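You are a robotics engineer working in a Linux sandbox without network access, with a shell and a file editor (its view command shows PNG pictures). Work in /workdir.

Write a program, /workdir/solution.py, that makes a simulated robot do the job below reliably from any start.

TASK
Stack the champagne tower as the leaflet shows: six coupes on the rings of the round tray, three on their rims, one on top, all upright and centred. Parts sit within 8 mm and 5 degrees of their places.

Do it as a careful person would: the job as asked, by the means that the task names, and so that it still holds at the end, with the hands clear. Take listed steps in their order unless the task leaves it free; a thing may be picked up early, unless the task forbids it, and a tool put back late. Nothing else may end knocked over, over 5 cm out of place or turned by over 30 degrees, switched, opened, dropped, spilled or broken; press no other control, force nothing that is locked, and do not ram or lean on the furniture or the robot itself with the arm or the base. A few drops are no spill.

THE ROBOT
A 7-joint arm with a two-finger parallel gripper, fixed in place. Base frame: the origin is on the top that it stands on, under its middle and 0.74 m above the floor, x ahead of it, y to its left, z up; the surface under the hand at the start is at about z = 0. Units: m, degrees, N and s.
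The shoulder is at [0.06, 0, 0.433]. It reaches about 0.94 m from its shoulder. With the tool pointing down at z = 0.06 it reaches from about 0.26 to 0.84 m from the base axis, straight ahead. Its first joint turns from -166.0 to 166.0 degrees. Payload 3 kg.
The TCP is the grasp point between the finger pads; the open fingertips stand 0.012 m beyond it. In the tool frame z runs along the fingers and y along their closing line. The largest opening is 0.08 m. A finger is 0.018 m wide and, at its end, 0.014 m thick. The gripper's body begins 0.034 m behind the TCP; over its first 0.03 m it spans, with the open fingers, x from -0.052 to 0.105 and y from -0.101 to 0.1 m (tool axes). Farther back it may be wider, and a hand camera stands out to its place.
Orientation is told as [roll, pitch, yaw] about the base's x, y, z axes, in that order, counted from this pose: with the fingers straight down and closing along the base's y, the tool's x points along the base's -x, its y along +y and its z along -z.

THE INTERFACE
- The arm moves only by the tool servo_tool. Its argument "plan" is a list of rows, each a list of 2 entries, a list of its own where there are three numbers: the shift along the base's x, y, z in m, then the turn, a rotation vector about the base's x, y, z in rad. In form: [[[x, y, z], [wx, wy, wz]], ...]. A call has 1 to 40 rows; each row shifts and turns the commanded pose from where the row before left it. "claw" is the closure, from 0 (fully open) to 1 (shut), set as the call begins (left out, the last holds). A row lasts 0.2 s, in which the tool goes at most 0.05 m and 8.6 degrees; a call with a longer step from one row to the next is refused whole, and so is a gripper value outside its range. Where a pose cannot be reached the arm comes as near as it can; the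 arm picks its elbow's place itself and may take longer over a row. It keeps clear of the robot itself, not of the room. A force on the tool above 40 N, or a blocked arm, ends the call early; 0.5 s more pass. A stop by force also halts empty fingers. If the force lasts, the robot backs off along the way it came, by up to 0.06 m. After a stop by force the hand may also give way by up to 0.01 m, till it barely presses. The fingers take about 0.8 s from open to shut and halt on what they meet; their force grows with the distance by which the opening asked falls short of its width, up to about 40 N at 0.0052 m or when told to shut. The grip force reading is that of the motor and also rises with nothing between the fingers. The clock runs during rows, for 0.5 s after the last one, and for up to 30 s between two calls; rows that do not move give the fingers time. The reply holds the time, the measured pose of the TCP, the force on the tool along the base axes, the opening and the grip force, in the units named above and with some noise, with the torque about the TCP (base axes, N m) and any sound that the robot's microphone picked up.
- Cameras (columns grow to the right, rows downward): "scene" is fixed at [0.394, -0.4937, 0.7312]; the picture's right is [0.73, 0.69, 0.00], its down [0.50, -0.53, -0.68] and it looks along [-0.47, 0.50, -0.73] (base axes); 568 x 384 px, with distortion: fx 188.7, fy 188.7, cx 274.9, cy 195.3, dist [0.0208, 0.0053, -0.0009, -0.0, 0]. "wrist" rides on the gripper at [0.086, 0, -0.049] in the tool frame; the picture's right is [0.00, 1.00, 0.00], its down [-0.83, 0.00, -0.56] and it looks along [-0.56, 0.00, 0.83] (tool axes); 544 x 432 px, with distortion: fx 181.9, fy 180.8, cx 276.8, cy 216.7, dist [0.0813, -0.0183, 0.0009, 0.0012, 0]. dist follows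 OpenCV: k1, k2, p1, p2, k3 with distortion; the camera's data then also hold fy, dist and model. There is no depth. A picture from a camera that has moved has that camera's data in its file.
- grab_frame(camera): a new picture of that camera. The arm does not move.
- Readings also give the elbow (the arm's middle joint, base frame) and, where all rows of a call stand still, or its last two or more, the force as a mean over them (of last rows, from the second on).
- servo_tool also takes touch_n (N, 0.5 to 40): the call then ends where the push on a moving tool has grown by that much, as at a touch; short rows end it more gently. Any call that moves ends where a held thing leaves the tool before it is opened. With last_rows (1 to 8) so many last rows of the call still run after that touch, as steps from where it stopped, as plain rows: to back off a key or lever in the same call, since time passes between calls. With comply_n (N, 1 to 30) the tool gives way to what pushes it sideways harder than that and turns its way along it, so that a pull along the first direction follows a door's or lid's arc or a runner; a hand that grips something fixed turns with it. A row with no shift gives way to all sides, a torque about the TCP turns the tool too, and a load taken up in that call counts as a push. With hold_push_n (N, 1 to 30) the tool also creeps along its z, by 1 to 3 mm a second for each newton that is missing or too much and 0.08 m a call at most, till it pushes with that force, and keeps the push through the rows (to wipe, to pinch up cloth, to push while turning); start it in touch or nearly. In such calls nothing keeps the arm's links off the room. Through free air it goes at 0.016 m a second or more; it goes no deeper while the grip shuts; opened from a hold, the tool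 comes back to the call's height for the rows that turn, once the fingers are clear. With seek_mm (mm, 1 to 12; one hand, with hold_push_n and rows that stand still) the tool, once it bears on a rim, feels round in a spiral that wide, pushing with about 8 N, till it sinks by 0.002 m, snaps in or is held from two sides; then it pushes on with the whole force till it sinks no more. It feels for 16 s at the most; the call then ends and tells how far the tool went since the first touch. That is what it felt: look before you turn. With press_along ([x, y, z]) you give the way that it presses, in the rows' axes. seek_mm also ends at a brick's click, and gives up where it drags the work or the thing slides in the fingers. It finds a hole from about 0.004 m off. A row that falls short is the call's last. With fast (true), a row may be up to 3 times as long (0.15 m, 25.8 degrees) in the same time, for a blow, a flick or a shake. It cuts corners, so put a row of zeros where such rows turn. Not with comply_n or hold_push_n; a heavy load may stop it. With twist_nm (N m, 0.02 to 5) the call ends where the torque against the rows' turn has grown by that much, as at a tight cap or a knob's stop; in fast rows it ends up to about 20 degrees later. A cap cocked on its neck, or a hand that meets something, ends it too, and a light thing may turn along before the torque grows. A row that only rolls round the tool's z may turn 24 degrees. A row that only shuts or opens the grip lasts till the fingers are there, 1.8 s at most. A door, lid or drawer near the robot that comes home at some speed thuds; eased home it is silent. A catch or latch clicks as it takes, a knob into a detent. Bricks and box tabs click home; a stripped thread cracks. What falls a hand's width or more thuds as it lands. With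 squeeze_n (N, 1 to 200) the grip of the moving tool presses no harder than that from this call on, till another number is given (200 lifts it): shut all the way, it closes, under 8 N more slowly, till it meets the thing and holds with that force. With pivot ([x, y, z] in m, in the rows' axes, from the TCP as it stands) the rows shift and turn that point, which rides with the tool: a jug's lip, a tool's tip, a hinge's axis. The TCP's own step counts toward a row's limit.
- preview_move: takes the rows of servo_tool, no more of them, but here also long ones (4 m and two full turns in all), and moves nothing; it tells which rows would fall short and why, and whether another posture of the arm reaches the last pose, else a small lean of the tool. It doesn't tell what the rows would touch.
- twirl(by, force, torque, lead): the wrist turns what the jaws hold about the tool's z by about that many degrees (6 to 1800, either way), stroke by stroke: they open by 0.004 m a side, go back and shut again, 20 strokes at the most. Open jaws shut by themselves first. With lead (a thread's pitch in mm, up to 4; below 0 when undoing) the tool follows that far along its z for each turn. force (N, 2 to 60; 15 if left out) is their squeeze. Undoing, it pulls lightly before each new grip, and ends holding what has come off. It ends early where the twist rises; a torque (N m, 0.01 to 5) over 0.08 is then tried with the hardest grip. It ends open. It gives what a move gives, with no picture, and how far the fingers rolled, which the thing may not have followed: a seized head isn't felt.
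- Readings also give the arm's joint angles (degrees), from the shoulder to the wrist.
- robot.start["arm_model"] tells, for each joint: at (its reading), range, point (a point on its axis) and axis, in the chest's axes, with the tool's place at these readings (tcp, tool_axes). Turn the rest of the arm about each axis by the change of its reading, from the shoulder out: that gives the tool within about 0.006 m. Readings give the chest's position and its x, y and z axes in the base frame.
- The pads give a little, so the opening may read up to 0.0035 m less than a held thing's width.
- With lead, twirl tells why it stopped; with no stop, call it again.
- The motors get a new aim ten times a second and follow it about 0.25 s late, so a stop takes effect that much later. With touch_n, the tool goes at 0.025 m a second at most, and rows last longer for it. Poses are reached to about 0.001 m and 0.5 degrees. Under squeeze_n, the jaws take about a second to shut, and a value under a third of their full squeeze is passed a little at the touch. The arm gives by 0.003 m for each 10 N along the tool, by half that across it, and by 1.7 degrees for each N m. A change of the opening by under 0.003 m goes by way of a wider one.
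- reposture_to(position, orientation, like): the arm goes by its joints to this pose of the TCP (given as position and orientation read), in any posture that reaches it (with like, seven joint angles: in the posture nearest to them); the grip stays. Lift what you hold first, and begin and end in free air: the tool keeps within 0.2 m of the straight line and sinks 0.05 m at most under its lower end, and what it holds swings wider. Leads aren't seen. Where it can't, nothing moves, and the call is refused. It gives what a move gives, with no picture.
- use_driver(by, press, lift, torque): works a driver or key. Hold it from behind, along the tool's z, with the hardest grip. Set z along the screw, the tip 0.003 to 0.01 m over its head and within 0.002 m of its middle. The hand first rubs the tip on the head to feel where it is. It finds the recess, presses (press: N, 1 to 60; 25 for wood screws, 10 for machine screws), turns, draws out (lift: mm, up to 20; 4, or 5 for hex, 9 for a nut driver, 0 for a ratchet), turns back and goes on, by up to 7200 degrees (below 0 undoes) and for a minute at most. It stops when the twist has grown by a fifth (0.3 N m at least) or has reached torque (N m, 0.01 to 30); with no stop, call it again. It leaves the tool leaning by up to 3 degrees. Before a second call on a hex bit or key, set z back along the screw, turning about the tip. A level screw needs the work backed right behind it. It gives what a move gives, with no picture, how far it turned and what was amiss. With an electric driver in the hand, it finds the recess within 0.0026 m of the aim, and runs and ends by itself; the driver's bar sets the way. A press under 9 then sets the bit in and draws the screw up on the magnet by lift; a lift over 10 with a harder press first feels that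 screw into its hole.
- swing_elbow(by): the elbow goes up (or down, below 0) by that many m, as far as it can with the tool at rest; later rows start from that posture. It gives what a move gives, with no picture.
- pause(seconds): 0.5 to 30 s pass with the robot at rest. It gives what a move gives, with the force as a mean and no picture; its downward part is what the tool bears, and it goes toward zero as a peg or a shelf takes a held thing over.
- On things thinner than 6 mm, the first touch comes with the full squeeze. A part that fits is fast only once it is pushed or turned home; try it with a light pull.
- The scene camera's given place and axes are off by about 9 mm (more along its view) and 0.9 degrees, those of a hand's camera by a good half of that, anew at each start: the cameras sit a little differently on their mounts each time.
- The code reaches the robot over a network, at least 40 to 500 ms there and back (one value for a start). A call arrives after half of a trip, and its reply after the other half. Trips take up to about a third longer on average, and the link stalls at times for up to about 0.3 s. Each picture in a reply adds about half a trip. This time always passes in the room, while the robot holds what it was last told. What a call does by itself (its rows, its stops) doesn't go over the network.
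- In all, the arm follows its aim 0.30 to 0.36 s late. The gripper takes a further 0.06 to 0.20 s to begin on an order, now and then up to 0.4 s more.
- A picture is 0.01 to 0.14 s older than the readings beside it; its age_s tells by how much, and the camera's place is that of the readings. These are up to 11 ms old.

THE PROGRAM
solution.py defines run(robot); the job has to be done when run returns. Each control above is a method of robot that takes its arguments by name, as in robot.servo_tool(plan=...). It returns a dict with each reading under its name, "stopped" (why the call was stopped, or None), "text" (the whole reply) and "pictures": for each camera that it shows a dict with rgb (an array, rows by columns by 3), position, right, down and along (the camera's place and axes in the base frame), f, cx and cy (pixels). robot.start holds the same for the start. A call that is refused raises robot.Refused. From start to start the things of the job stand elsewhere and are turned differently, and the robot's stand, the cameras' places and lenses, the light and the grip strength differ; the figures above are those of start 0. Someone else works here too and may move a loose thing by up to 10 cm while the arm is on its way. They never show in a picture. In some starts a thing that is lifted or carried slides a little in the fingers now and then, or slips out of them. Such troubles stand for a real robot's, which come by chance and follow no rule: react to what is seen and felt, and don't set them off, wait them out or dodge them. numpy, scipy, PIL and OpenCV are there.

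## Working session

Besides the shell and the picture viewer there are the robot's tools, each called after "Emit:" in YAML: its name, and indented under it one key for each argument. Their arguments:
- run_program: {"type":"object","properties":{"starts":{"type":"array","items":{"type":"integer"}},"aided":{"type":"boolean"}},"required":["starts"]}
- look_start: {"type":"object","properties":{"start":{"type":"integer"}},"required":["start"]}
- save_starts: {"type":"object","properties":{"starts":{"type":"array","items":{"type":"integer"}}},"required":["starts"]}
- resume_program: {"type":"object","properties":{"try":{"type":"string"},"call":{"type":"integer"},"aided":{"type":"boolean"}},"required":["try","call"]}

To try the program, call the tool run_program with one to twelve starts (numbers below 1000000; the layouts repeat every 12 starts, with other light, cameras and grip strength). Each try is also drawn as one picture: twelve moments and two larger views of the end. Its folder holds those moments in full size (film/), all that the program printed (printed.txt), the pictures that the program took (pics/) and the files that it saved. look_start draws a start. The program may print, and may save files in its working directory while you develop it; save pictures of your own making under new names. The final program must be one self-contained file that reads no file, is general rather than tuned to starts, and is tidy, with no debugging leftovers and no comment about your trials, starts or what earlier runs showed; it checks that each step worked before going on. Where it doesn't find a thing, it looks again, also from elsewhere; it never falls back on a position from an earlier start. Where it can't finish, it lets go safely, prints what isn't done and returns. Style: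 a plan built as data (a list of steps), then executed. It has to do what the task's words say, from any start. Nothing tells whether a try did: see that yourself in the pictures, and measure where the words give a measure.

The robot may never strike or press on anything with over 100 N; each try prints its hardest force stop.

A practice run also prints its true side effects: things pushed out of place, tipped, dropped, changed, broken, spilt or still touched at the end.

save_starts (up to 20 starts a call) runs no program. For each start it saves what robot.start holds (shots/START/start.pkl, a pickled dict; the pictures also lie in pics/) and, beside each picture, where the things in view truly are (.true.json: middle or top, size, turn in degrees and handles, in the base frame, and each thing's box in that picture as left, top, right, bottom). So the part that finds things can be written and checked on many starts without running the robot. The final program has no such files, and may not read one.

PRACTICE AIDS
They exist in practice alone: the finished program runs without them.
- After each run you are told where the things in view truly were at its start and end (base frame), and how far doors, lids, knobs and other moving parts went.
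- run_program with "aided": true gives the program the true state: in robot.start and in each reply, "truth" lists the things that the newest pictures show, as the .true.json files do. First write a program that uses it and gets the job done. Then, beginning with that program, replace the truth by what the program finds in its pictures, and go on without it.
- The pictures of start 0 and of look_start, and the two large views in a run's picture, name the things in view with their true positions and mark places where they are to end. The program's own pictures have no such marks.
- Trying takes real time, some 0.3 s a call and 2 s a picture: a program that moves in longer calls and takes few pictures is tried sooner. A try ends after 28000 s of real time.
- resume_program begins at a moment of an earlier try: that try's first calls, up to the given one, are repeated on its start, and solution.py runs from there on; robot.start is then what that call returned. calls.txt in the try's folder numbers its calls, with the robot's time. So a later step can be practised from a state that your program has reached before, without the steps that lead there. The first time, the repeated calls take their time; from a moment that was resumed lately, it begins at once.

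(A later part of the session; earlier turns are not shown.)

```bash
cd /workdir; python3 dev/sum.py 013
```

```text
== 013_start24 maxq3 42 pics 75 final 10 10 maxoff 5.4 minq 0.48 rounds 4 / 4
   #9  TEXT swing_elbow out of reach, approached as far as the arm can: row 1 (0.3091 -0.1661 0.3817) 0.0801 (-7.5 -35.6 -18.3 156.4 -22.3 73.8 -28.1)
   #102  TEXT swing_elbow out of reach, approached as far as the arm can: row 1 (0.3637 0.0767 0.1372) 0.0221 (53.8 12.9 -32.4 164.1 12.2 13.9 54.3)
   #128  TEXT swing_elbow out of reach, approached as far as the arm can: row 1 (0.2697 0.2819 0.1304) 0.0226 (26.6 17.5 29.5 160.6 40.4 1.2 -23.2)
   #200  TEXT swing_elbow out of reach, approached as far as the arm can: row 1 (0.3506 0.0253 0.227) 0.022 (-21.4 -16.6 32.5 169.8 9.2 33.5 61.3)
   #204  TEXT swing_elbow out of reach, approached as far as the arm can: row 1 (0.4108 0.274 0.1303) 0.022 (29.2 22.6 11.1 146.4 33.8 7.3 -1.7)
== 013_start25 maxq3 37 pics 83 final 10 10 maxoff 2.8 minq 0.42 rounds 6 / 4
   #72  TEXT swing_elbow out of reach, approached as far as the arm can: row 1 (0.4258 -0.3647 0.1355) 0.0227 (-18.7 31.8 -23.3 126.7 13.5 32.6 45.6)
   #76  TEXT swing_elbow out of reach, approached as far as the arm can: row 1 (0.2555 -0.2776 0.1306) 0.0227 (-16.7 17.5 -34.1 164.1 -13.6 0.6 9)
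   #95  TEXT swing_elbow out of reach, approached as far as the arm can: row 1 (0.5518 -0.2729 0.1353) 0.0219 (-9.9 35.3 -17.2 118 4.7 35 39.1)
   #136  TEXT swing_elbow out of reach, approached as far as the arm can: row 1 (0.5956 -0.3466 0.1366) 0.0227 (-17.6 44.1 -15 100.4 3.8 42.7 35.2)
   #139  TEXT swing_elbow out of reach, approached as far as the arm can: row 1 (0.4468 -0.4185 0.3794) 0.0227 (-30.1 16.1 -25.6 105.6 26.2 77 41.9)
   #142  TEXT swing_elbow out of reach, approached as far as the arm can: row 1 (0.3397 -0.3003 0.3804) 0.0227 (-25.6 -15.3 -23 140.3 -0.1 64.3 29.8)
   #150  TEXT swing_elbow out of reach, approached as far as the arm can: row 1 (0.1181 -0.3971 0.1317) 0.0227 (-48.2 21.1 -27.7 151.7 1.3 13.3 21.8)
   #190  TEXT swing_elbow out of reach, approached as far as the arm can: row 1 (0.1143 -0.2899 0.1308) 0.0222 (-52.4 11.6 -22.4 166.5 3.1 12.1 64.9)
   #243  TEXT swing_elbow out of reach, approached as far as the arm can: row 1 (0.4954 -0.2797 0.3193) 0.0221 (-17.4 22.2 -14.1 104 -2.6 86.7 1.2)
   #246  TEXT swing_elbow out of reach, approached as far as the arm can: row 1 (0.2975 -0.3341 0.38) 0.0221 (-32.4 -13.5 -29 138.8 13.9 67.8 47.6)
   #249  TEXT swing_elbow out of reach, approached as far as the arm can: row 1 (0.3434 -0.3994 0.3798) 0.0221 (-25 -7.3 -29.2 134 -4.6 52.3 -26.2)
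   #252  TEXT swing_elbow out of reach, approached as far as the arm can: row 1 (0.3904 -0.465 0.3806) 0.0221 (-31.8 22.4 -30.9 96.8 20.1 87.3 16.6)
   #257  TEXT swing_elbow out of reach, approached as far as the arm can: row 1 (0.4072 -0.3459 0.3806) 0.0221 (-17.1 -7.1 -27.4 133.8 -4.4 52.6 33.3)
   #260  TEXT swing_elbow out of reach, approached as far as the arm can: row 1 (0.3357 -0.181 0.3788) 0.0221 (-10 -20.9 -22.4 144.6 -6.3 79.1 6.3)
== 013_start26 maxq3 31 pics 79 final 10 10 maxoff 1.7 minq 0.45 rounds 5 / 4
   #3  TEXT swing_elbow out of reach, approached as far as the arm can: row 1 (0.3438 -0.237 0.3787) 0.08 (-52.4 -28.4 12.7 154.7 7.3 53.4 -5.8)
   #32  TEXT swing_elbow out of reach, approached as far as the arm can: row 1 (0.4363 -0.2407 0.1365) 0.0229 (-64.1 24 26.3 145.1 -3.6 14.8 -6.4)
   #85  TEXT swing_elbow out of reach, approached as far as the arm can: row 1 (0.2569 -0.2766 0.1298) 0.022 (-25 17 -31.7 162.2 -39 1.2 28.3)
   #149  TEXT swing_elbow out of reach, approached as far as the arm can: row 1 (0.3096 -0.4248 0.3813) 0.0222 (-36.3 7.2 -28.2 115.7 13.3 80.5 19.6)
   #159  TEXT swing_elbow out of reach, approached as far as the arm can: row 1 (0.1417 -0.289 0.1303) 0.0222 (-45.1 12.4 -25.4 166.5 -7.2 9.9 56.6)
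== 013_start27 maxq3 42 pics 79 final 10 10 maxoff 2.8 minq 0.48 rounds 5 / 4
   #74  TEXT swing_elbow out of reach, approached as far as the arm can: row 1 (0.5144 -0.0278 0.1354) 0.0219 (-27.1 23.5 20.4 144.2 7.4 13.7 -7.9)
   #97  TEXT swing_elbow out of reach, approached as far as the arm can: row 1 (0.5781 0.1177 0.1361) 0.0229 (-2.9 30.2 13.5 127.8 5.5 25.2 -26)
   #123  TEXT swing_elbow out of reach, approached as far as the arm can: row 1 (0.4017 -0.2042 0.1292) 0.0225 (0.5 21 -26.3 153.1 -3 10.2 16.2)
   #142  TEXT swing_elbow out of reach, approached as far as the arm can: row 1 (0.4625 -0.0736 0.3802) 0.022 (10.9 -13.4 -28.1 138.8 13.9 68 47.5)
   #247  TEXT swing_elbow out of reach, approached as far as the arm can: row 1 (0.547 -0.0479 0.3798) 0.022 (9.8 1.8 -22.5 123.2 20.9 71.6 43.5)
   #254  TEXT swing_elbow out of reach, approached as far as the arm can: row 1 (0.7057 0.0684 0.3795) 0.022 (7 29.3 -8.4 84.2 23.1 82.6 47)
== 013_start28 maxq3 41 pics 87 final 10 10 maxoff 4.3 minq 0.45 rounds 7 / 5
   #19  TEXT swing_elbow out of reach, approached as far as the arm can: row 1 (0.4466 0.3024 0.3798) 0.0801 (6.1 -7.1 31.4 133.7 5 52.5 -63.9)
   #23  TEXT swing_elbow out of reach, approached as far as the arm can: row 1 (0.3895 -0.0098 0.1298) 0.0225 (-10.5 13.7 5 159.8 -34.6 15.8 73.7)
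   #63  TEXT swing_elbow out of reach, approached as far as the arm can: row 1 (0.6241 0.3015 0.1291) 0.0229 (8 42.9 18.8 110.2 -14.4 22.3 56.5)
   #85  TEXT swing_elbow out of reach, approached as far as the arm can: row 1 (0.5168 -0.0247 0.1373) 0.0229 (-30.6 24 23.4 143.9 1.9 14 -3.2)
   #195 SETBACK the coupe does not stand on its mark (0.5692 0.0769 0.2281) 0.0223
   #253  TEXT swing_elbow out of reach, approached as far as the arm can: row 1 (0.4661 -0.0568 0.3795) 0.0222 (21 -14.5 -35.6 138.9 12 67.4 49.1)
   #256  TEXT swing_elbow out of reach, approached as far as the arm can: row 1 (0.546 -0.0674 0.38) 0.0222 (27.1 -7.4 -34.5 133.6 -5.3 52.8 -25.9)
   #259  TEXT swing_elbow out of reach, approached as far as the arm can: row 1 (0.6258 -0.0772 0.3807) 0.0222 (12.9 23.4 -24.4 93.7 7.7 89.1 -5.9)
   #262  TEXT swing_elbow out of reach, approached as far as the arm can: row 1 (0.5476 0.0344 0.3802) 0.0222 (23.3 -3.4 -22.2 129.1 9.9 60.8 51.8)
== 013_start29 maxq3 42 pics 116 final 9 9 maxoff 3.3 minq 0.42 rounds 15 / 7
   #3  TEXT swing_elbow out of reach, approached as far as the arm can: row 1 (0.3241 -0.1836 0.3792) 0.0802 (-52.5 -40 18.3 161.9 13.9 57.3 -10.8)
   #6  TEXT swing_elbow out of reach, approached as far as the arm can: row 1 (0.5432 -0.167 0.3805) 0.0802 (-54.4 4.8 31.5 119.6 11.4 69.6 40.8)
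   #9  TEXT swing_elbow out of reach, approached as far as the arm can: row 1 (0.5128 -0.3155 0.3802) 0.0802 (-60.7 20.1 29.4 99.4 -8 86.8 6.3)
   #12  TEXT swing_elbow out of reach, approached as far as the arm can: row 1 (0.3836 -0.3968 0.3797) 0.0802 (-70.9 4.6 24.9 119.4 -15.6 70.2 -37.9)
   #15  TEXT swing_elbow out of reach, approached as far as the arm can: row 1 (0.4055 -0.2415 0.3805) 0.0802 (-58.9 -19.9 27.5 146.1 -3.8 52.1 -85.7)
   #19  TEXT swing_elbow out of reach, approached as far as the arm can: row 1 (0.2812 -0.3151 0.1322) 0.0222 (-80.7 19 20.8 150.6 -50.1 21.2 62.6)
   #35  TEXT swing_elbow out of reach, approached as far as the arm can: row 1 (0.49 -0.1707 0.1356) 0.0224 (-50.8 26.6 26.5 137 -45.1 30 60.1)
   #39  TEXT swing_elbow out of reach, approached as far as the arm can: row 1 (0.6457 -0.2066 0.1302) 0.0224 (-39.8 40.7 18.7 113.7 -10.7 22.1 44.1)
   slide #49  (0 5) 1->10 tilt 2.265
   #57  TEXT swing_elbow out of reach, approached as far as the arm can: row 1 (0.3989 -0.3022 0.1447) 0.0226 (-67.6 22.5 22.1 142.2 2.7 21.1 -11.2)
   slide #66  (0 1) 0->14 tilt 1.02
   #82  NEW champagne coupe (0.762 -0.477 0.045) 0
   #82 SETBACK the coupe is no longer where it stood (0.6856 -0.3927 0.1296) 0.023
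   #134  TEXT swing_elbow out of reach, approached as far as the arm can: row 1 (0.4707 -0.3824 0.1361) 0.0226 (-67.6 36.8 22.9 117 -12.4 37.6 -45.1)
   #138  TEXT swing_elbow out of reach, approached as far as the arm can: row 1 (0.1319 -0.382 0.1309) 0.0226 (-52.2 19.3 -22.8 152.9 -3.8 14.6 34.3)
   slide #188  (1 1) 0->16 tilt 5.769
   #189  TEXT servo_tool heard: thud | stopped in row 18: the held thing left the tool; the commanded pose is now the measured one (0.3763 -0.33 0.2498) 0.0001 (-51.3 14.8 -0.4 126.4 16.5 65.9 
   #189 SETBACK stopped in row 18: the held thing left the tool; the commanded pose is now the measured one (0.3763 -0.33 0.2498) 0.0001
   #193  NEW champagne coupe (-0.01 -0.291 0.035) 84
   #218  TEXT swing_elbow out of reach, approached as far as the arm can: row 1 (0.7669 -0.3737 0.1304) 0.022 (-18.3 67.2 -15.5 61 20.8 44.2 75.6)
   #269  TEXT swing_elbow out of reach, approached as far as the arm can: row 1 (0.4629 -0.0764 0.3802) 0.0231 (-37.8 -22.4 26.7 147.7 12.1 53.3 50.3)
   #272  TEXT swing_elbow out of reach, approached as far as the arm can: row 1 (0.6208 -0.1066 0.3802) 0.0231 (-32.8 7.5 22.8 117.6 -3.9 55.6 -27.2)
   #281 SETBACK no coupe for the next place is in reach (0.6656 -0.2352 0.3791) 0.0231
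   #305 SETBACK no coupe for the next place is in reach (0.4661 -0.0569 0.3806) 0.0231
   #307  TEXT swing_elbow out of reach, approached as far as the arm can: row 1 (0.3015 -0.3289 0.3794) 0.0231 (-32.6 -15.8 -22.6 141 -0.1 63.9 30.3)
   #310  TEXT swing_elbow out of reach, approached as far as the arm can: row 1 (0.3482 -0.3975 0.3804) 0.0231 (-26.6 -6.8 -27.1 133.6 -4 52.6 -26.9)
   #313  TEXT swing_elbow out of reach, approached as far as the arm can: row 1 (0.3478 -0.3958 0.3799) 0.0231 (-31.2 1.7 -29.7 123.4 20.8 71.3 43.1)
   #318  TEXT swing_elbow out of reach, approached as far as the arm can: row 1 (0.2451 -0.2732 0.3805) 0.0231 (-37.3 -21.7 -12.7 146.3 -13.5 77.9 -16.8)
   #329  TEXT swing_elbow out of reach, approached as far as the arm can: row 1 (0.5463 -0.4321 0.3805) 0.0231 (-26.1 25.9 -22 91 20.1 73.2 47.5)
   #334 SETBACK no coupe for the next place is in reach (0.6034 -0.1728 0.3783) 0.0231
== 013_start31 maxq3 98 pics 74 final 10 10 maxoff 3.7 minq 0.52 rounds 4 / 4
   #3  TEXT swing_elbow out of reach, approached as far as the arm can: row 1 (0.3491 -0.0796 0.3802) 0.08 (-32 -45.3 17.2 164.9 14.1 59.8 -11.4)
   #6  TEXT swing_elbow out of reach, approached as far as the arm can: row 1 (0.3521 0.0752 0.3795) 0.08 (-5.9 -33.9 12.9 156.4 19.4 72.2 31.1)
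   #32  TEXT swing_elbow out of reach, approached as far as the arm can: row 1 (0.2011 -0.0721 0.1383) 0.0231 (72.3 25.9 -67.4 173.3 37.1 39.1 -55.4)
   #36  TEXT swing_elbow out of reach, approached as far as the arm can: row 1 (0.3495 0.1623 0.1351) 0.0231 (66.8 20.1 -34.8 149.7 28.7 41.1 -34.6)
   #55  TEXT swing_elbow out of reach, approached as far as the arm can: row 1 (0.2903 -0.0278 0.1369) 0.0227 (49.8 10.7 -47.6 168.4 6.1 28.4 -44.6)
   slide #66  (0 3) 2->12 tilt 6.669
   #77  TEXT swing_elbow out of reach, approached as far as the arm can: row 1 (0.2782 -0.1188 0.1455) 0.022 (40.4 9.9 -59.8 169 11.8 25.7 -57.4)
   #81  TEXT swing_elbow out of reach, approached as far as the arm can: row 1 (0.3269 -0.2372 0.1307) 0.022 (-1.9 20.3 -25.1 161.1 34 -1.9 -44.6)
   #101  TEXT swing_elbow out of reach, approached as far as the arm can: row 1 (0.3638 -0.018 0.1359) 0.0223 (50.9 15.4 -41.9 166 20.9 10.8 33.6)
   #105  TEXT swing_elbow out of reach, approached as far as the arm can: row 1 (0.2248 -0.2694 0.1297) 0.0223 (-9.6 17.3 -37 164.1 18.9 9.8 24.8)
   #126  TEXT swing_elbow out of reach, approached as far as the arm can: row 1 (0.3577 0.0741 0.1348) 0.0226 (58.5 13.7 -36.4 166.5 5.1 9.1 40.1)
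   #148  TEXT swing_elbow out of reach, approached as far as the arm can: row 1 (0.3267 -0.1676 0.1345) 0.0228 (-59.9 12.5 26.8 165.1 22.4 8.7 -48.2)
   #151  TEXT swing_elbow out of reach, approached as far as the arm can: row 1 (0.3512 -0.2904 0.3808) 0.0228 (-74.8 -8.8 33.6 132.5 -6.3 76 -24.8)
   #154  TEXT swing_elbow out of reach, approached as far as the arm can: row 1 (0.3357 -0.1782 0.3803) 0.0228 (-38.7 -29.7 8.3 153.9 -1.6 66.2 -27.9)
   #157  TEXT swing_elbow out of reach, approached as far as the arm can: row 1 (0.3773 0.0856 0.3803) 0.0228 (-7.9 -22.3 16.9 146.4 14.9 78.4 15)
   #160  TEXT swing_elbow out of reach, approached as far as the arm can: row 1 (0.3179 0.2084 0.382) 0.0228 (16 -30.5 19.3 152.8 15.7 68.4 15.8)
   #164  TEXT swing_elbow out of reach, approached as far as the arm can: row 1 (0.2205 -0.3751 0.1316) 0.0228 (-32.6 25.7 -24.5 140 -28.3 38.7 -13.4)
   #220  TEXT swing_elbow out of reach, approached as far as the arm can: row 1 (0.3316 -0.1171 0.2269) 0.0225 (-48.2 -14.8 27 168.4 20.3 35.3 -77.7)
   #223  TEXT swing_elbow out of reach, approached as far as the arm can: row 1 (0.3808 -0.0771 0.379) 0.0225 (-21 -36.8 7.8 161.1 5.5 55.3 -64.5)
   #226  TEXT swing_elbow out of reach, approached as far as the arm can: row 1 (0.391 -0.0081 0.3803) 0.0225 (-28.9 -21.6 26.3 144.3 7.5 79.5 -7.9)
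   #229  TEXT swing_elbow out of reach, approached as far as the arm can: row 1 (0.3636 0.127 0.3795) 0.0225 (-7.2 -22.4 28.6 144.6 8.5 79.6 -8.3)
   #232  TEXT swing_elbow out of reach, approached as far as the arm can: row 1 (0.3321 0.1885 0.3816) 0.0225 (13.7 -32.9 15.8 155.8 19.9 65 42.1)
== 013_start35 maxq3 150 pics 78 final 10 10 maxoff 3.8 minq 0.52 rounds 5 / 5
   #5  TEXT swing_elbow out of reach, approached as far as the arm can: row 1 (0.3531 0.064 0.3801) 0.0799 (-17.2 -35.8 21.6 156.2 23.8 74.3 26.7)
   #52  TEXT swing_elbow out of reach, approached as far as the arm can: row 1 (0.3088 0.0115 0.1399) 0.023 (-29.8 8.1 27.3 166.3 9.3 29.2 36.1)
   #56  TEXT swing_elbow out of reach, approached as far as the arm can: row 1 (0.4247 0.1197 0.1322) 0.023 (-15.6 20.1 28.1 151.1 8.1 21 2.7)
   #57  NEW champagne coupe (0.392 0.201 0.045) 0
   #57 SETBACK the coupe is no longer where it stood (0.4247 0.1197 0.1322) 0.023
   #60  TEXT swing_elbow out of reach, approached as far as the arm can: row 1 (0.4243 0.1197 0.1765) 0.023 (-18.9 10.8 32.9 152.5 14.1 28.4 -0.3)
   #66  TEXT swing_elbow out of reach, approached as far as the arm can: row 1 (0.3827 0.0734 0.3801) 0.023 (-13 -22.1 19.5 145.9 15.8 78.7 14.2)
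   #69  TEXT swing_elbow out of reach, approached as far as the arm can: row 1 (0.3233 0.1972 0.3802) 0.023 (7.8 -32.1 25.4 153.1 18.7 69.1 13.3)
   #109  TEXT swing_elbow out of reach, approached as far as the arm can: row 1 (0.3765 -0.0059 0.1349) 0.0223 (-24.8 12.1 23.4 164.4 24.4 10.2 -55.8)
   #113  TEXT swing_elbow out of reach, approached as far as the arm can: row 1 (0.2388 -0.2612 0.1304) 0.0223 (-5.2 17.7 -37.4 165.2 19.3 6.4 14)
   slide #121  (0 4) 2->14 tilt 6.614
   #130  TEXT swing_elbow out of reach, approached as far as the arm can: row 1 (0.3891 -0.0388 0.1475) 0.0222 (30.4 12.1 -32.2 159.2 15.4 23.2 42.4)
   #134  TEXT swing_elbow out of reach, approached as far as the arm can: row 1 (0.239 -0.3485 0.1308) 0.0222 (-74.9 21.5 21.7 153.9 58.3 -7.2 21)
   slide #143  (0 2) 1->13 tilt 0.2557
   #153  TEXT swing_elbow out of reach, approached as far as the arm can: row 1 (0.3392 -0.179 0.1479) 0.0227 (-69 11.1 34.7 164.6 19.8 8.5 -31.6)
   #156  TEXT swing_elbow out of reach, approached as far as the arm can: row 1 (0.3528 -0.153 0.3802) 0.0227 (-31.8 -21.6 9.3 146.6 -7.1 76.3 -23.4)
   #161  TEXT swing_elbow out of reach, approached as far as the arm can: row 1 (0.3695 0.1153 0.3795) 0.0227 (-6.6 -31.2 23.3 153 17.8 68.7 13.6)
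   #164  TEXT swing_elbow out of reach, approached as far as the arm can: row 1 (0.4436 0.143 0.3801) 0.0227 (-12.6 -12.9 24.4 138.1 24.6 71.5 38.5)
   #168  TEXT swing_elbow out of reach, approached as far as the arm can: row 1 (0.2439 0.1626 0.1341) 0.0227 (8.1 10.2 28.8 165.4 -9.3 30.3 -15.2)
   #224  TEXT swing_elbow out of reach, approached as far as the arm can: row 1 (0.3368 -0.1383 0.2254) 0.0226 (-4.9 -13.3 -26.7 168.7 5.3 29.5 -42.9)
   #250  TEXT swing_elbow out of reach, approached as far as the arm can: row 1 (0.3367 -0.0796 0.3161) 0.0225 (-161.1 40 138.6 165.4 -24.1 59 -50.8)
   #253  TEXT swing_elbow out of reach, approached as far as the arm can: row 1 (0.3038 -0.224 0.3799) 0.0225 (-163.3 46.9 127.8 150.8 -37.3 79.7 4.3)
   #256  TEXT swing_elbow out of reach, approached as far as the arm can: row 1 (0.3439 -0.1675 0.379) 0.0225 (-163.7 42.3 132.5 152.7 -23.5 70.8 50.5)
   #259  TEXT swing_elbow out of reach, approached as far as the arm can: row 1 (0.4126 -0.2097 0.3815) 0.0225 (-158.5 22.3 122.5 138.7 1.8 66.8 58)
   #262  TEXT swing_elbow out of reach, approached as far as the arm can: row 1 (0.3866 -0.0381 0.3787) 0.0225 (-158 41.3 150.7 160.4 -21.9 58.8 77.6)
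```

```bash
cd /workdir; ls dev; wc -l dev/p*.py; cat dev/mk.sh; cat dev/devtail.py
```

```text
a.png
cam.py
devtail.py
feat.py
fk.py
lay.py
lib0.py
main.py
maps.png
mk.sh
ov.py
p1.py
p2.py
p2b.py
p3.py
p4.py
p5.py
sc.png
slides.py
sum.py
t1.py
t2.py
t3.py
t4.py
t5.py
t6.py
t7.py
t8.py
t9.py
v12.pkl
v13.pkl
v15.pkl
v16.pkl
v18.pkl
v19.pkl
v20.pkl
v22.pkl
v23.pkl
wr.png
   86 dev/p1.py
  260 dev/p2.py
   33 dev/p2b.py
  279 dev/p3.py
   98 dev/p4.py
  223 dev/p5.py
  979 total
#!/bin/bash
cd /workdir/dev; cat p1.py p2.py p2b.py p3.py p4.py p5.py > main.py
if [ "$1" = final ]; then python3 strip.py main.py > ../solution.py; else cat main.py devtail.py > ../solution.py; fi
python3 -c "import ast;ast.parse(open('../solution.py').read())"


# ---- development wrapper
import re as _re
_log = None
def _fmt(x):
    if isinstance(x, np.ndarray): return np.array2string(x, precision=4 if np.abs(x).max() < 2 else 1, suppress_small=True, max_line_width=300, separator=" ").replace("\n", "")
    if isinstance(x, (float, np.floating)): return "%.4g" % x
    if isinstance(x, (tuple, list)): return "(" + " ".join(map(_fmt, x)) + ")"
    return str(x)
def note(*a):
    print("#%d" % _Proxy.calls, _re.sub(" +", " ", " ".join(map(_fmt, a))), file=_log, flush=True)
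class _Proxy:
    calls = 0
    def __init__(s, r): s.r = r; s.start = r.start; s.Refused = r.Refused; s.last = r.start; s.seen = []
    def __getattr__(s, name):
        def call(**k):
            _Proxy.calls += 1
            out = getattr(s.r, name)(**k)
            if "position" in out: s.last = out
            extra = [l for l in out["text"].split("\n") if l.split(":")[0] not in ("clock", "position", "orientation", "ft_force", "ft_torque", "width", "finger_force", "joint angles", "elbow", "chest position", "chest axes", "mean force", "taken", "every row is in reach") and not l.startswith("joints allow") and not (k.get("touch_n") and "changed by as much" in l)]
            if extra: note("  TEXT", name, " | ".join(extra)[:260], s.last["position"], s.last["width"], s.last["joint angles"])
            if name == "grab_frame":
                note("  PIC", k["camera"], "t", s.last["clock"], s.last["position"], s.last["orientation"], s.last["width"], "q", [int(q) for q in s.last["joint angles"]])
                T = [t for t in out.get("truth", []) if "coupe" in t["name"]]
                if T:
                    t = min(T, key=lambda t: np.linalg.norm(np.array(t["centre"]) + [0, 0, 0.06] - s.last["position"]))
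                    if np.linalg.norm(np.array(t["centre"]) + [0, 0, 0.06] - s.last["position"]) < 0.15: note("  TRUE", t["centre"], t["tilt"], t["foot_top_z"])
                for t in out.get("truth", []):
                    key = (t["name"], np.array(t["centre"] + [t["tilt"] / 1000]))
                    if not any(n == key[0] and np.linalg.norm(c - key[1]) < 0.0025 for n, c in s.seen):
                        s.seen.append(key)
                        if ("coupe" not in t["name"] or np.linalg.norm(np.array(t["centre"]) + [0, 0, 0.045] - s.last["position"]) > 0.07) and (s.last["clock"] > 1): note("  NEW", t["name"], t["centre"], t["tilt"])
            return out
        return call
_run = run
def run(robot):
    global _log
    _log = open("log.txt", "w"); _Proxy.calls = 0
    _run(_Proxy(robot))
    _log.close()
```

```bash
cd /workdir/dev; cat p1.py p2.py p2b.py
```

```text
"""Stacks a champagne tower: six coupes on the tray's rings, three on their rims, one on top.

A coupe is as wide as the open jaws, so it is pinched by the wall of its bowl. The hand camera
finds the tray by its rings and the coupes by their gold rim and gold foot. It also measures how a
coupe hangs in the fingers before it is set down, and where it stands afterwards.
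"""
import copy
from collections import namedtuple

import cv2
import numpy as np
from scipy import ndimage
from scipy.interpolate import interp1d
from scipy.optimize import least_squares
from scipy.spatial.transform import Rotation, Slerp

UP = np.array([0.0, 0.0, 1.0])
RANDOM = np.random.default_rng(0)   # varies lookouts and grips, so that a new attempt differs

# The coupe and the tray (m, degrees). A coupe's place is the middle of its foot's underside.
COUPE_HEIGHT = 0.090
COUPE_RADIUS = 0.041
WALL_RADIUS = 0.039
WALL_SLANT = 10.0
RIM_BAND = (0.0875, 0.0392)         # height and radius of the gold band at the rim
FOOT_BAND = (0.0014, 0.0301)        # the same at the foot
TRAY_RADIUS = 0.148
TRAY_EDGE = 0.016
TRAY_FLOOR = 0.005
RING_RADIUS = 0.0336
RING_PITCH = 0.084
SLOTS = [(tier, index) for tier, count in enumerate((6, 3, 1)) for index in range(count)]
TOLERANCE = 0.005                   # a coupe farther from its mark is set again

# The leaflet is an easel: its width, its height, its depth, and how far its top lies back.
LEAFLET_WIDTH, LEAFLET_HEIGHT, LEAFLET_DEPTH, LEAFLET_SETBACK = 0.42, 0.265, 0.195, 0.134

# The robot: its shoulder, its links, and the plate and column that it stands on.
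SHOULDER = np.array([0.06, 0.0, 0.433])
UPPER_ARM, FOREARM, WRIST_OFFSET, HAND_LENGTH = 0.327, 0.393, 0.088, 0.207
PLATE = (np.array([-0.25, -0.125, 0.0]), np.array([0.143, 0.216, 0.1]))
COLUMN_RADIUS = 0.075
FINGERS_DOWN = np.diag([-1.0, 1.0, -1.0])
AJAR, SHUT = 0.72, 1.0              # closures of the jaws


class Setback(Exception):
    """A step did not turn out as it should; the job may go on after a new look."""


def unit(vector):
    return vector / np.linalg.norm(vector, axis=-1, keepdims=True)


def heading(degrees):
    """The level unit vector at this bearing."""
    angle = np.radians(degrees)
    return np.stack([np.cos(angle), np.sin(angle), np.zeros_like(angle)], axis=-1)


def bearing(vector):
    return np.degrees(np.arctan2(vector[..., 1], vector[..., 0]))


def wrap(degrees):
    return (degrees + 180.0) % 360.0 - 180.0


def turn(vector):
    """The matrix of a rotation vector (rad)."""
    return Rotation.from_rotvec(vector).as_matrix()


def apart(a, b):
    """The distance between two places, seen from above."""
    return np.linalg.norm((np.asarray(a) - np.asarray(b))[..., :2], axis=-1)


def tower_places(tray):
    """The places of the three tiers, for a tray given as x, y and the bearing of a corner ring."""
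    middle = np.array([tray[0], tray[1], TRAY_FLOOR])
    corners = heading(tray[2] + np.array([0.0, 120.0, 240.0])) * RING_PITCH / np.sqrt(3)
    return [middle + np.vstack([2 * corners, -corners]),
            middle + corners + COUPE_HEIGHT * UP,
            middle + [2 * COUPE_HEIGHT * UP]]


# ---------------------------------------------------------------------------------------- seeing

Ring = namedtuple("Ring", "paint centre axis radius")
CONTRAST = {"gold": 0.10, "light": 0.25}     # what a painted line surely has over its ground


class View:
    """A picture with its camera, as maps of goldenness and of lightness."""

    def __init__(self, picture):
        rgb = np.asarray(picture["rgb"], np.float32) + 12
        self.maps = {"gold": np.log(rgb[..., :2].mean(axis=2) / rgb[..., 2]),
                     "light": np.log(rgb.mean(axis=2))}
        axes = np.stack([picture["right"], picture["down"], picture["along"]], axis=1)
        self.axes = Rotation.from_matrix(axes).as_matrix()
        self.position = np.array(picture["position"], float)
        self.focal = np.array([picture["f"], picture.get("fy", picture["f"])])
        self.middle = np.array([picture["cx"], picture["cy"]])
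        self.dist = [float(k) for k in picture.get("dist", np.zeros(5))]

    def mounted(self, error):
        """The same view with the camera shifted (mm) and turned (degrees) in its own axes."""
        view = copy.copy(self)
        view.position = self.position + self.axes @ error[:3] / 1000
        view.axes = self.axes @ turn(np.radians(error[3:]))
        return view

    def riding(self, pose):
        """The same view, told in the frame of the tool that stood at this pose."""
        view = copy.copy(self)
        view.position, view.axes = (self.position - pose.position) @ pose.axes, pose.axes.T @ self.axes
        return view

    def project(self, points):
        """Pixels of points; what lies behind or far beside the lens lands outside the picture."""
        local = (points - self.position) @ self.axes
        depth = np.maximum(local[..., 2], np.hypot(local[..., 0], local[..., 1]) / 2 + 1e-6)
        x, y = local[..., 0] / depth, local[..., 1] / depth
        k1, k2, p1, p2, k3 = self.dist
        r2 = x * x + y * y
        gain = 1 + r2 * (k1 + r2 * (k2 + r2 * k3))
        bent = np.stack([x * gain + 2 * p1 * x * y + p2 * (r2 + 2 * x * x),
                         y * gain + 2 * p2 * x * y + p1 * (r2 + 2 * y * y)], axis=-1)
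        return np.where(local[..., 2:] > 0, bent * self.focal + self.middle, -100.0)

    def shows(self, points):
        """How well points show: 1 if near and well inside the picture, above the fingers."""
        share = self.project(points) / self.maps["light"].shape[::-1]
        inside = ((share > (0.13, 0.16)) & (share < (0.87, 0.62))).all(axis=-1)
        return inside * np.minimum(0.45 / np.linalg.norm(points - self.position, axis=-1), 1.0) ** 2

    def sample(self, paint, pixels):
        """A map's values at a table of pixels, NaN outside the picture."""
        return cv2.remap(self.maps[paint], pixels.astype(np.float32), None, cv2.INTER_LINEAR,
                         borderMode=cv2.BORDER_CONSTANT, borderValue=np.nan)

    def pixel_size(self, point):
        """How many metres a pixel spans at this point."""
        return np.linalg.norm(point - self.position) / self.focal[0]


class Grid:
    """A square of points seen from above."""

    def __init__(self, centre, half, step):
        self.step = step
        ticks = np.arange(-half, half, step)
        self.flat = np.stack(np.meshgrid(centre[0] + ticks, centre[1] + ticks, [0.0],
                                         indexing="ij"), axis=-1)[:, :, 0]

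    def at(self, height):
        return self.flat + height * UP

    def shifted(self, values, offset):
        """For each point, the value that lies this far from it."""
        shift = np.float32([[1, 0, -offset[1] / self.step], [0, 1, -offset[0] / self.step]])
        return cv2.warpAffine(values, shift, values.shape[::-1])

    def ring_votes(self, view, paint, height, radius, side):
        """For each point, the share of a level ring round it that shows as a painted line."""
        level = view.sample(paint, view.project(self.at(height)))
        votes = np.zeros_like(level)
        ways = heading(np.arange(0.0, 360.0, 15.0))
        for way in ways:
            ground = np.maximum(self.shifted(level, -side * way), self.shifted(level, side * way))
            line = np.nan_to_num(np.clip((level - ground) / CONTRAST[paint], 0, 1))
            votes += self.shifted(line, radius * way)
        return votes / len(ways)

    def peaks(self, votes, least, spacing):
        """The points with the most votes, best first."""
        votes, found = votes.copy(), []
        while votes.max() >= least:
            found.append(self.flat[np.unravel_index(votes.argmax(), votes.shape)])
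            votes[apart(self.flat, found[-1]) < spacing] = 0
        return found


def ring_points(ring, count=60):
    across = unit(np.cross(ring.axis, [1.0, 0.01, 0.02]))
    plane = np.stack([across, np.cross(ring.axis, across)])
    return ring.centre + ring.radius * heading(np.arange(count) * 360.0 / count)[:, :2] @ plane


def trace(view, ring, reach):
    """Looks across a ring, up to reach (mm) off, for the rising and falling edge of its line.

    Gives the pixels found, the normals that turn a pixel offset into mm, and which ones count.
    """
    points = ring_points(ring)
    pixels = view.project(points)
    along = np.roll(pixels, -1, axis=0) - np.roll(pixels, 1, axis=0) + 1e-9
    normal = unit(along[:, ::-1] * [1, -1])
    slopes = [((view.project(points + nudge) - pixels) * normal).sum(axis=1)
              for nudge in np.eye(3) / 1000]
    scale = np.clip(np.linalg.norm(slopes, axis=0), 0.6, 8.0)[:, None]
    fine, margin = 4, 28
    half = int(reach * fine)
    offsets = np.arange(-half - margin, half + margin + 1) / fine
    profile = view.sample(ring.paint, pixels[:, None] + offsets[:, None] * (scale * normal)[:, None])
    inside = np.isfinite(profile).all(axis=1)
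    rise = 2.5 * fine * ndimage.gaussian_filter1d(np.nan_to_num(profile), 0.6 * fine, order=1)
    centres = np.arange(margin, margin + 2 * half + 1)
    strength = np.max([np.maximum(rise[:, centres - k], 0) * np.maximum(-rise[:, centres + k], 0)
                       for k in range(4, 14)], axis=0) ** 0.5
    best = (strength * (1 - 0.4 * (offsets[centres] / reach) ** 2)).argmax(axis=1)
    clear = strength[np.arange(len(best)), best] > 0.6 * CONTRAST[ring.paint]
    return pixels + offsets[centres[best], None] * scale * normal, normal / scale, inside & clear


def fit_rings(model, guess, leeway, reaches):
    """Adjusts the numbers in guess till the (view, ring) pairs of model lie on their lines.

    Gives the numbers, and for each pair the share of the ring that agrees with them.
    """
    guess = np.array(guess, float)
    steps = np.zeros(len(guess))

    def misses(steps, traces):
        return [((view.project(ring_points(ring)) - found) * normal).sum(axis=1)[clear]
                for (view, ring), (found, normal, clear) in zip(model(guess + steps * leeway), traces)]

    for reach in reaches:
        traces = [trace(view, ring, reach) for view, ring in model(guess + steps * leeway)]
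        steps = least_squares(lambda s: np.concatenate(misses(s, traces) + [s]), steps,
                              loss="cauchy", f_scale=reach / 5, max_nfev=12).x
    shares = [np.sum(np.abs(miss) < 1.2) / len(clear)
              for miss, (_, _, clear) in zip(misses(steps, traces), traces)]
    return guess + steps * leeway, np.array(shares)


def tray_rings(tray):
    return [Ring("light", place, UP, RING_RADIUS) for place in tower_places(tray)[0]]


def coupe_rings(foot, axis=UP):
    return [Ring("gold", foot + height * axis, axis, radius) for height, radius in (RIM_BAND, FOOT_BAND)]


def spot_tray(view, centre, half):
    """Searches one view for the pattern of six rings. Gives the tray and how well it shows."""
    grid = Grid(centre, half, 0.003)
    side = np.clip(2.2 * view.pixel_size(np.append(centre[:2], 0.0)), 0.006, 0.011)
    votes = grid.ring_votes(view, "light", TRAY_FLOOR, RING_RADIUS, side)
    votes = np.maximum(cv2.dilate(votes, np.ones((3, 3))) - cv2.blur(votes, (11, 11)), 0)
    best = (None, 0.0)
    for angle in np.arange(0.0, 120.0, 3.0):
        total = np.mean([grid.shifted(votes, place) for place in tower_places([0, 0, angle])[0]], axis=0)
        if total.max() > best[1]:
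            x, y, _ = grid.flat[np.unravel_index(total.argmax(), total.shape)]
            best = (np.array([x, y, angle]), total.max())
    return best


def calibrate(views, tray):
    """Finds the tray and the error of the hand camera's mount from views of the tray's rings."""
    def model(numbers):
        rings = tray_rings(numbers[:3])
        return [(view, ring) for view in (v.mounted(numbers[3:]) for v in views) for ring in rings]

    leeway = np.array([0.02, 0.02, 5, 6, 6, 6, 1, 1, 1])
    numbers, shares = fit_rings(model, np.append(tray, np.zeros(6)), leeway, (9, 6, 3, 2))
    return numbers[:3], numbers[3:], shares.reshape(len(views), -1).mean(axis=1)


def measure_tray(views, tray):
    """Refines the tray's place. Gives it, and the share of its rings that each view shows."""
    def model(numbers):
        return [(view, ring) for view in views for ring in tray_rings(numbers)]

    tray, shares = fit_rings(model, tray, np.array([0.005, 0.005, 3.0]), (3, 2))
    return tray, shares.reshape(len(views), -1).mean(axis=1)


def measure_coupe(views, foot, reaches=(5, 3, 2)):
    """Refines the place of an upright coupe. Gives it, and the shares of rim and foot per view."""
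    def model(xy):
        return [(view, ring) for view in views for ring in coupe_rings(np.append(xy, foot[2]))]

    xy, shares = fit_rings(model, foot[:2], 0.01, reaches)
    return np.append(xy, foot[2]), shares.reshape(-1, 2)


def coupe_votes(views, grid, height):
    """For each point, how well an upright coupe shows there in its two best views."""
    votes = [0.65 * grid.ring_votes(view, "gold", height + RIM_BAND[0], RIM_BAND[1], 0.006)
             + 0.35 * grid.ring_votes(view, "gold", height + FOOT_BAND[0], FOOT_BAND[1], 0.006)
             for view in views]
    return np.sort(votes, axis=0)[-2:].mean(axis=0)


def find_coupes(views, centre, half, height):
    """The upright coupes that stand at this height within a square, each with how well it shows."""
    grid = Grid(centre, half + 0.05, 0.002)
    found = []
    for peak in grid.peaks(coupe_votes(views, grid, height), 0.3, 0.05):
        foot, shares = measure_coupe(views, peak + height * UP)
        found.append((np.sort(shares @ [0.65, 0.35])[-2:].mean(), foot))
    return [(quality, foot) for quality, foot in found if quality > 0.4]


def count_coupes(views, tray):
    """The feet of the coupes on the table, on the tray and on each other; ten at the most."""
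    found = [item for item in find_coupes(views, tray, 0.55, 0.0) if apart(item[1][:2], tray[:2]) > TRAY_RADIUS]
    for places, half in zip(tower_places(tray), (TRAY_RADIUS, 0.08, 0.03)):
        tier = [item for item in find_coupes(views, tray, half, places[0, 2])
                if apart(item[1][:2], tray[:2]) <= half]
        found += tier
        if len(tier) < 3:
            break
    note("count", [round(q, 2) for q, f in found])
    found.sort(key=lambda item: -item[0])
    feet = []
    for _, foot in found:
        if all(np.linalg.norm(foot - other) > 0.07 for other in feet):
            feet.append(foot)
    return feet[:len(SLOTS)]


def measure_tilted(view, foot, axis, closing):
    """Finds a coupe that may have slid down, or swung about the closing line, from how it hung."""
    def attempt(drop, swing):
        start = turn(np.radians(swing) * closing) @ axis
        across = unit(np.cross(closing, start))
        rim = foot + COUPE_HEIGHT * axis - drop * UP

        def coupe(numbers):
            tilted = unit(start + numbers[3] * across + numbers[4] * closing)
            return rim + numbers[:3] - COUPE_HEIGHT * tilted, tilted

        numbers, shares = fit_rings(lambda n: [(view, ring) for ring in coupe_rings(*coupe(n))],
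                                    np.zeros(5), np.array([0.01, 0.01, 0.01, 0.15, 0.15]), (6, 4, 2, 2))
        return (*coupe(numbers), shares)

    found = [attempt(0.0, 0.0)]
    if found[0][2].sum() < 1.3:
        found += [attempt(drop, swing) for drop in (0.0, 0.007, 0.014) for swing in (-16, -8, 0, 8, 16)]
    return max(found, key=lambda result: result[2].sum())


def spot_leaflet(views, tray):
    """Searches round the tray for a leaning sheet on which the views show the same print.

    Gives the middle of its lower edge and the level direction into it, or None.
    """
    step = 0.012
    gaps = np.arange(0.15, 0.36, 0.008)
    sides = np.arange(-0.36, 0.36, step)
    rises = np.arange(0.05, 1.0, 0.045)
    soft = [copy.copy(view) for view in views]
    for view in soft:
        view.maps = {"light": cv2.GaussianBlur(view.maps["light"], (0, 0), 2.0)}

    def best_at(angle):
        into, along = heading(angle), heading(angle + 90.0)
        edges = np.append(tray[:2], 0.0) + gaps[:, None, None] * into + sides[:, None] * along
        face = edges[:, :, None] + rises[:, None] * (LEAFLET_SETBACK * into + LEAFLET_HEIGHT * UP)
        prints = []
        for view in soft:
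            level = view.sample("light", view.project(face.reshape(-1, len(rises), 3)))
            level = np.nan_to_num(level - cv2.blur(np.nan_to_num(level), (5, 5)))
            prints.append(np.tanh(level / 0.1).reshape(face.shape[:3]))
        alike = (np.sum(prints, axis=0) ** 2 - np.sum(np.square(prints), axis=0)).mean(axis=2)
        alike = ndimage.uniform_filter1d(alike, int(LEAFLET_WIDTH / step), mode="constant")
        index = np.unravel_index(alike.argmax(), alike.shape)
        return alike[index], angle, edges[index]

    coarse = sorted((best_at(angle) for angle in np.arange(0.0, 360.0, 5.0)), key=lambda b: b[0])
    score, angle, edge = max((best_at(coarse[-1][1] + change) for change in np.arange(-4.0, 5.0)),
                             key=lambda b: b[0])
    return (edge, heading(angle)) if score > 2 * coarse[len(coarse) // 2][0] else None
```

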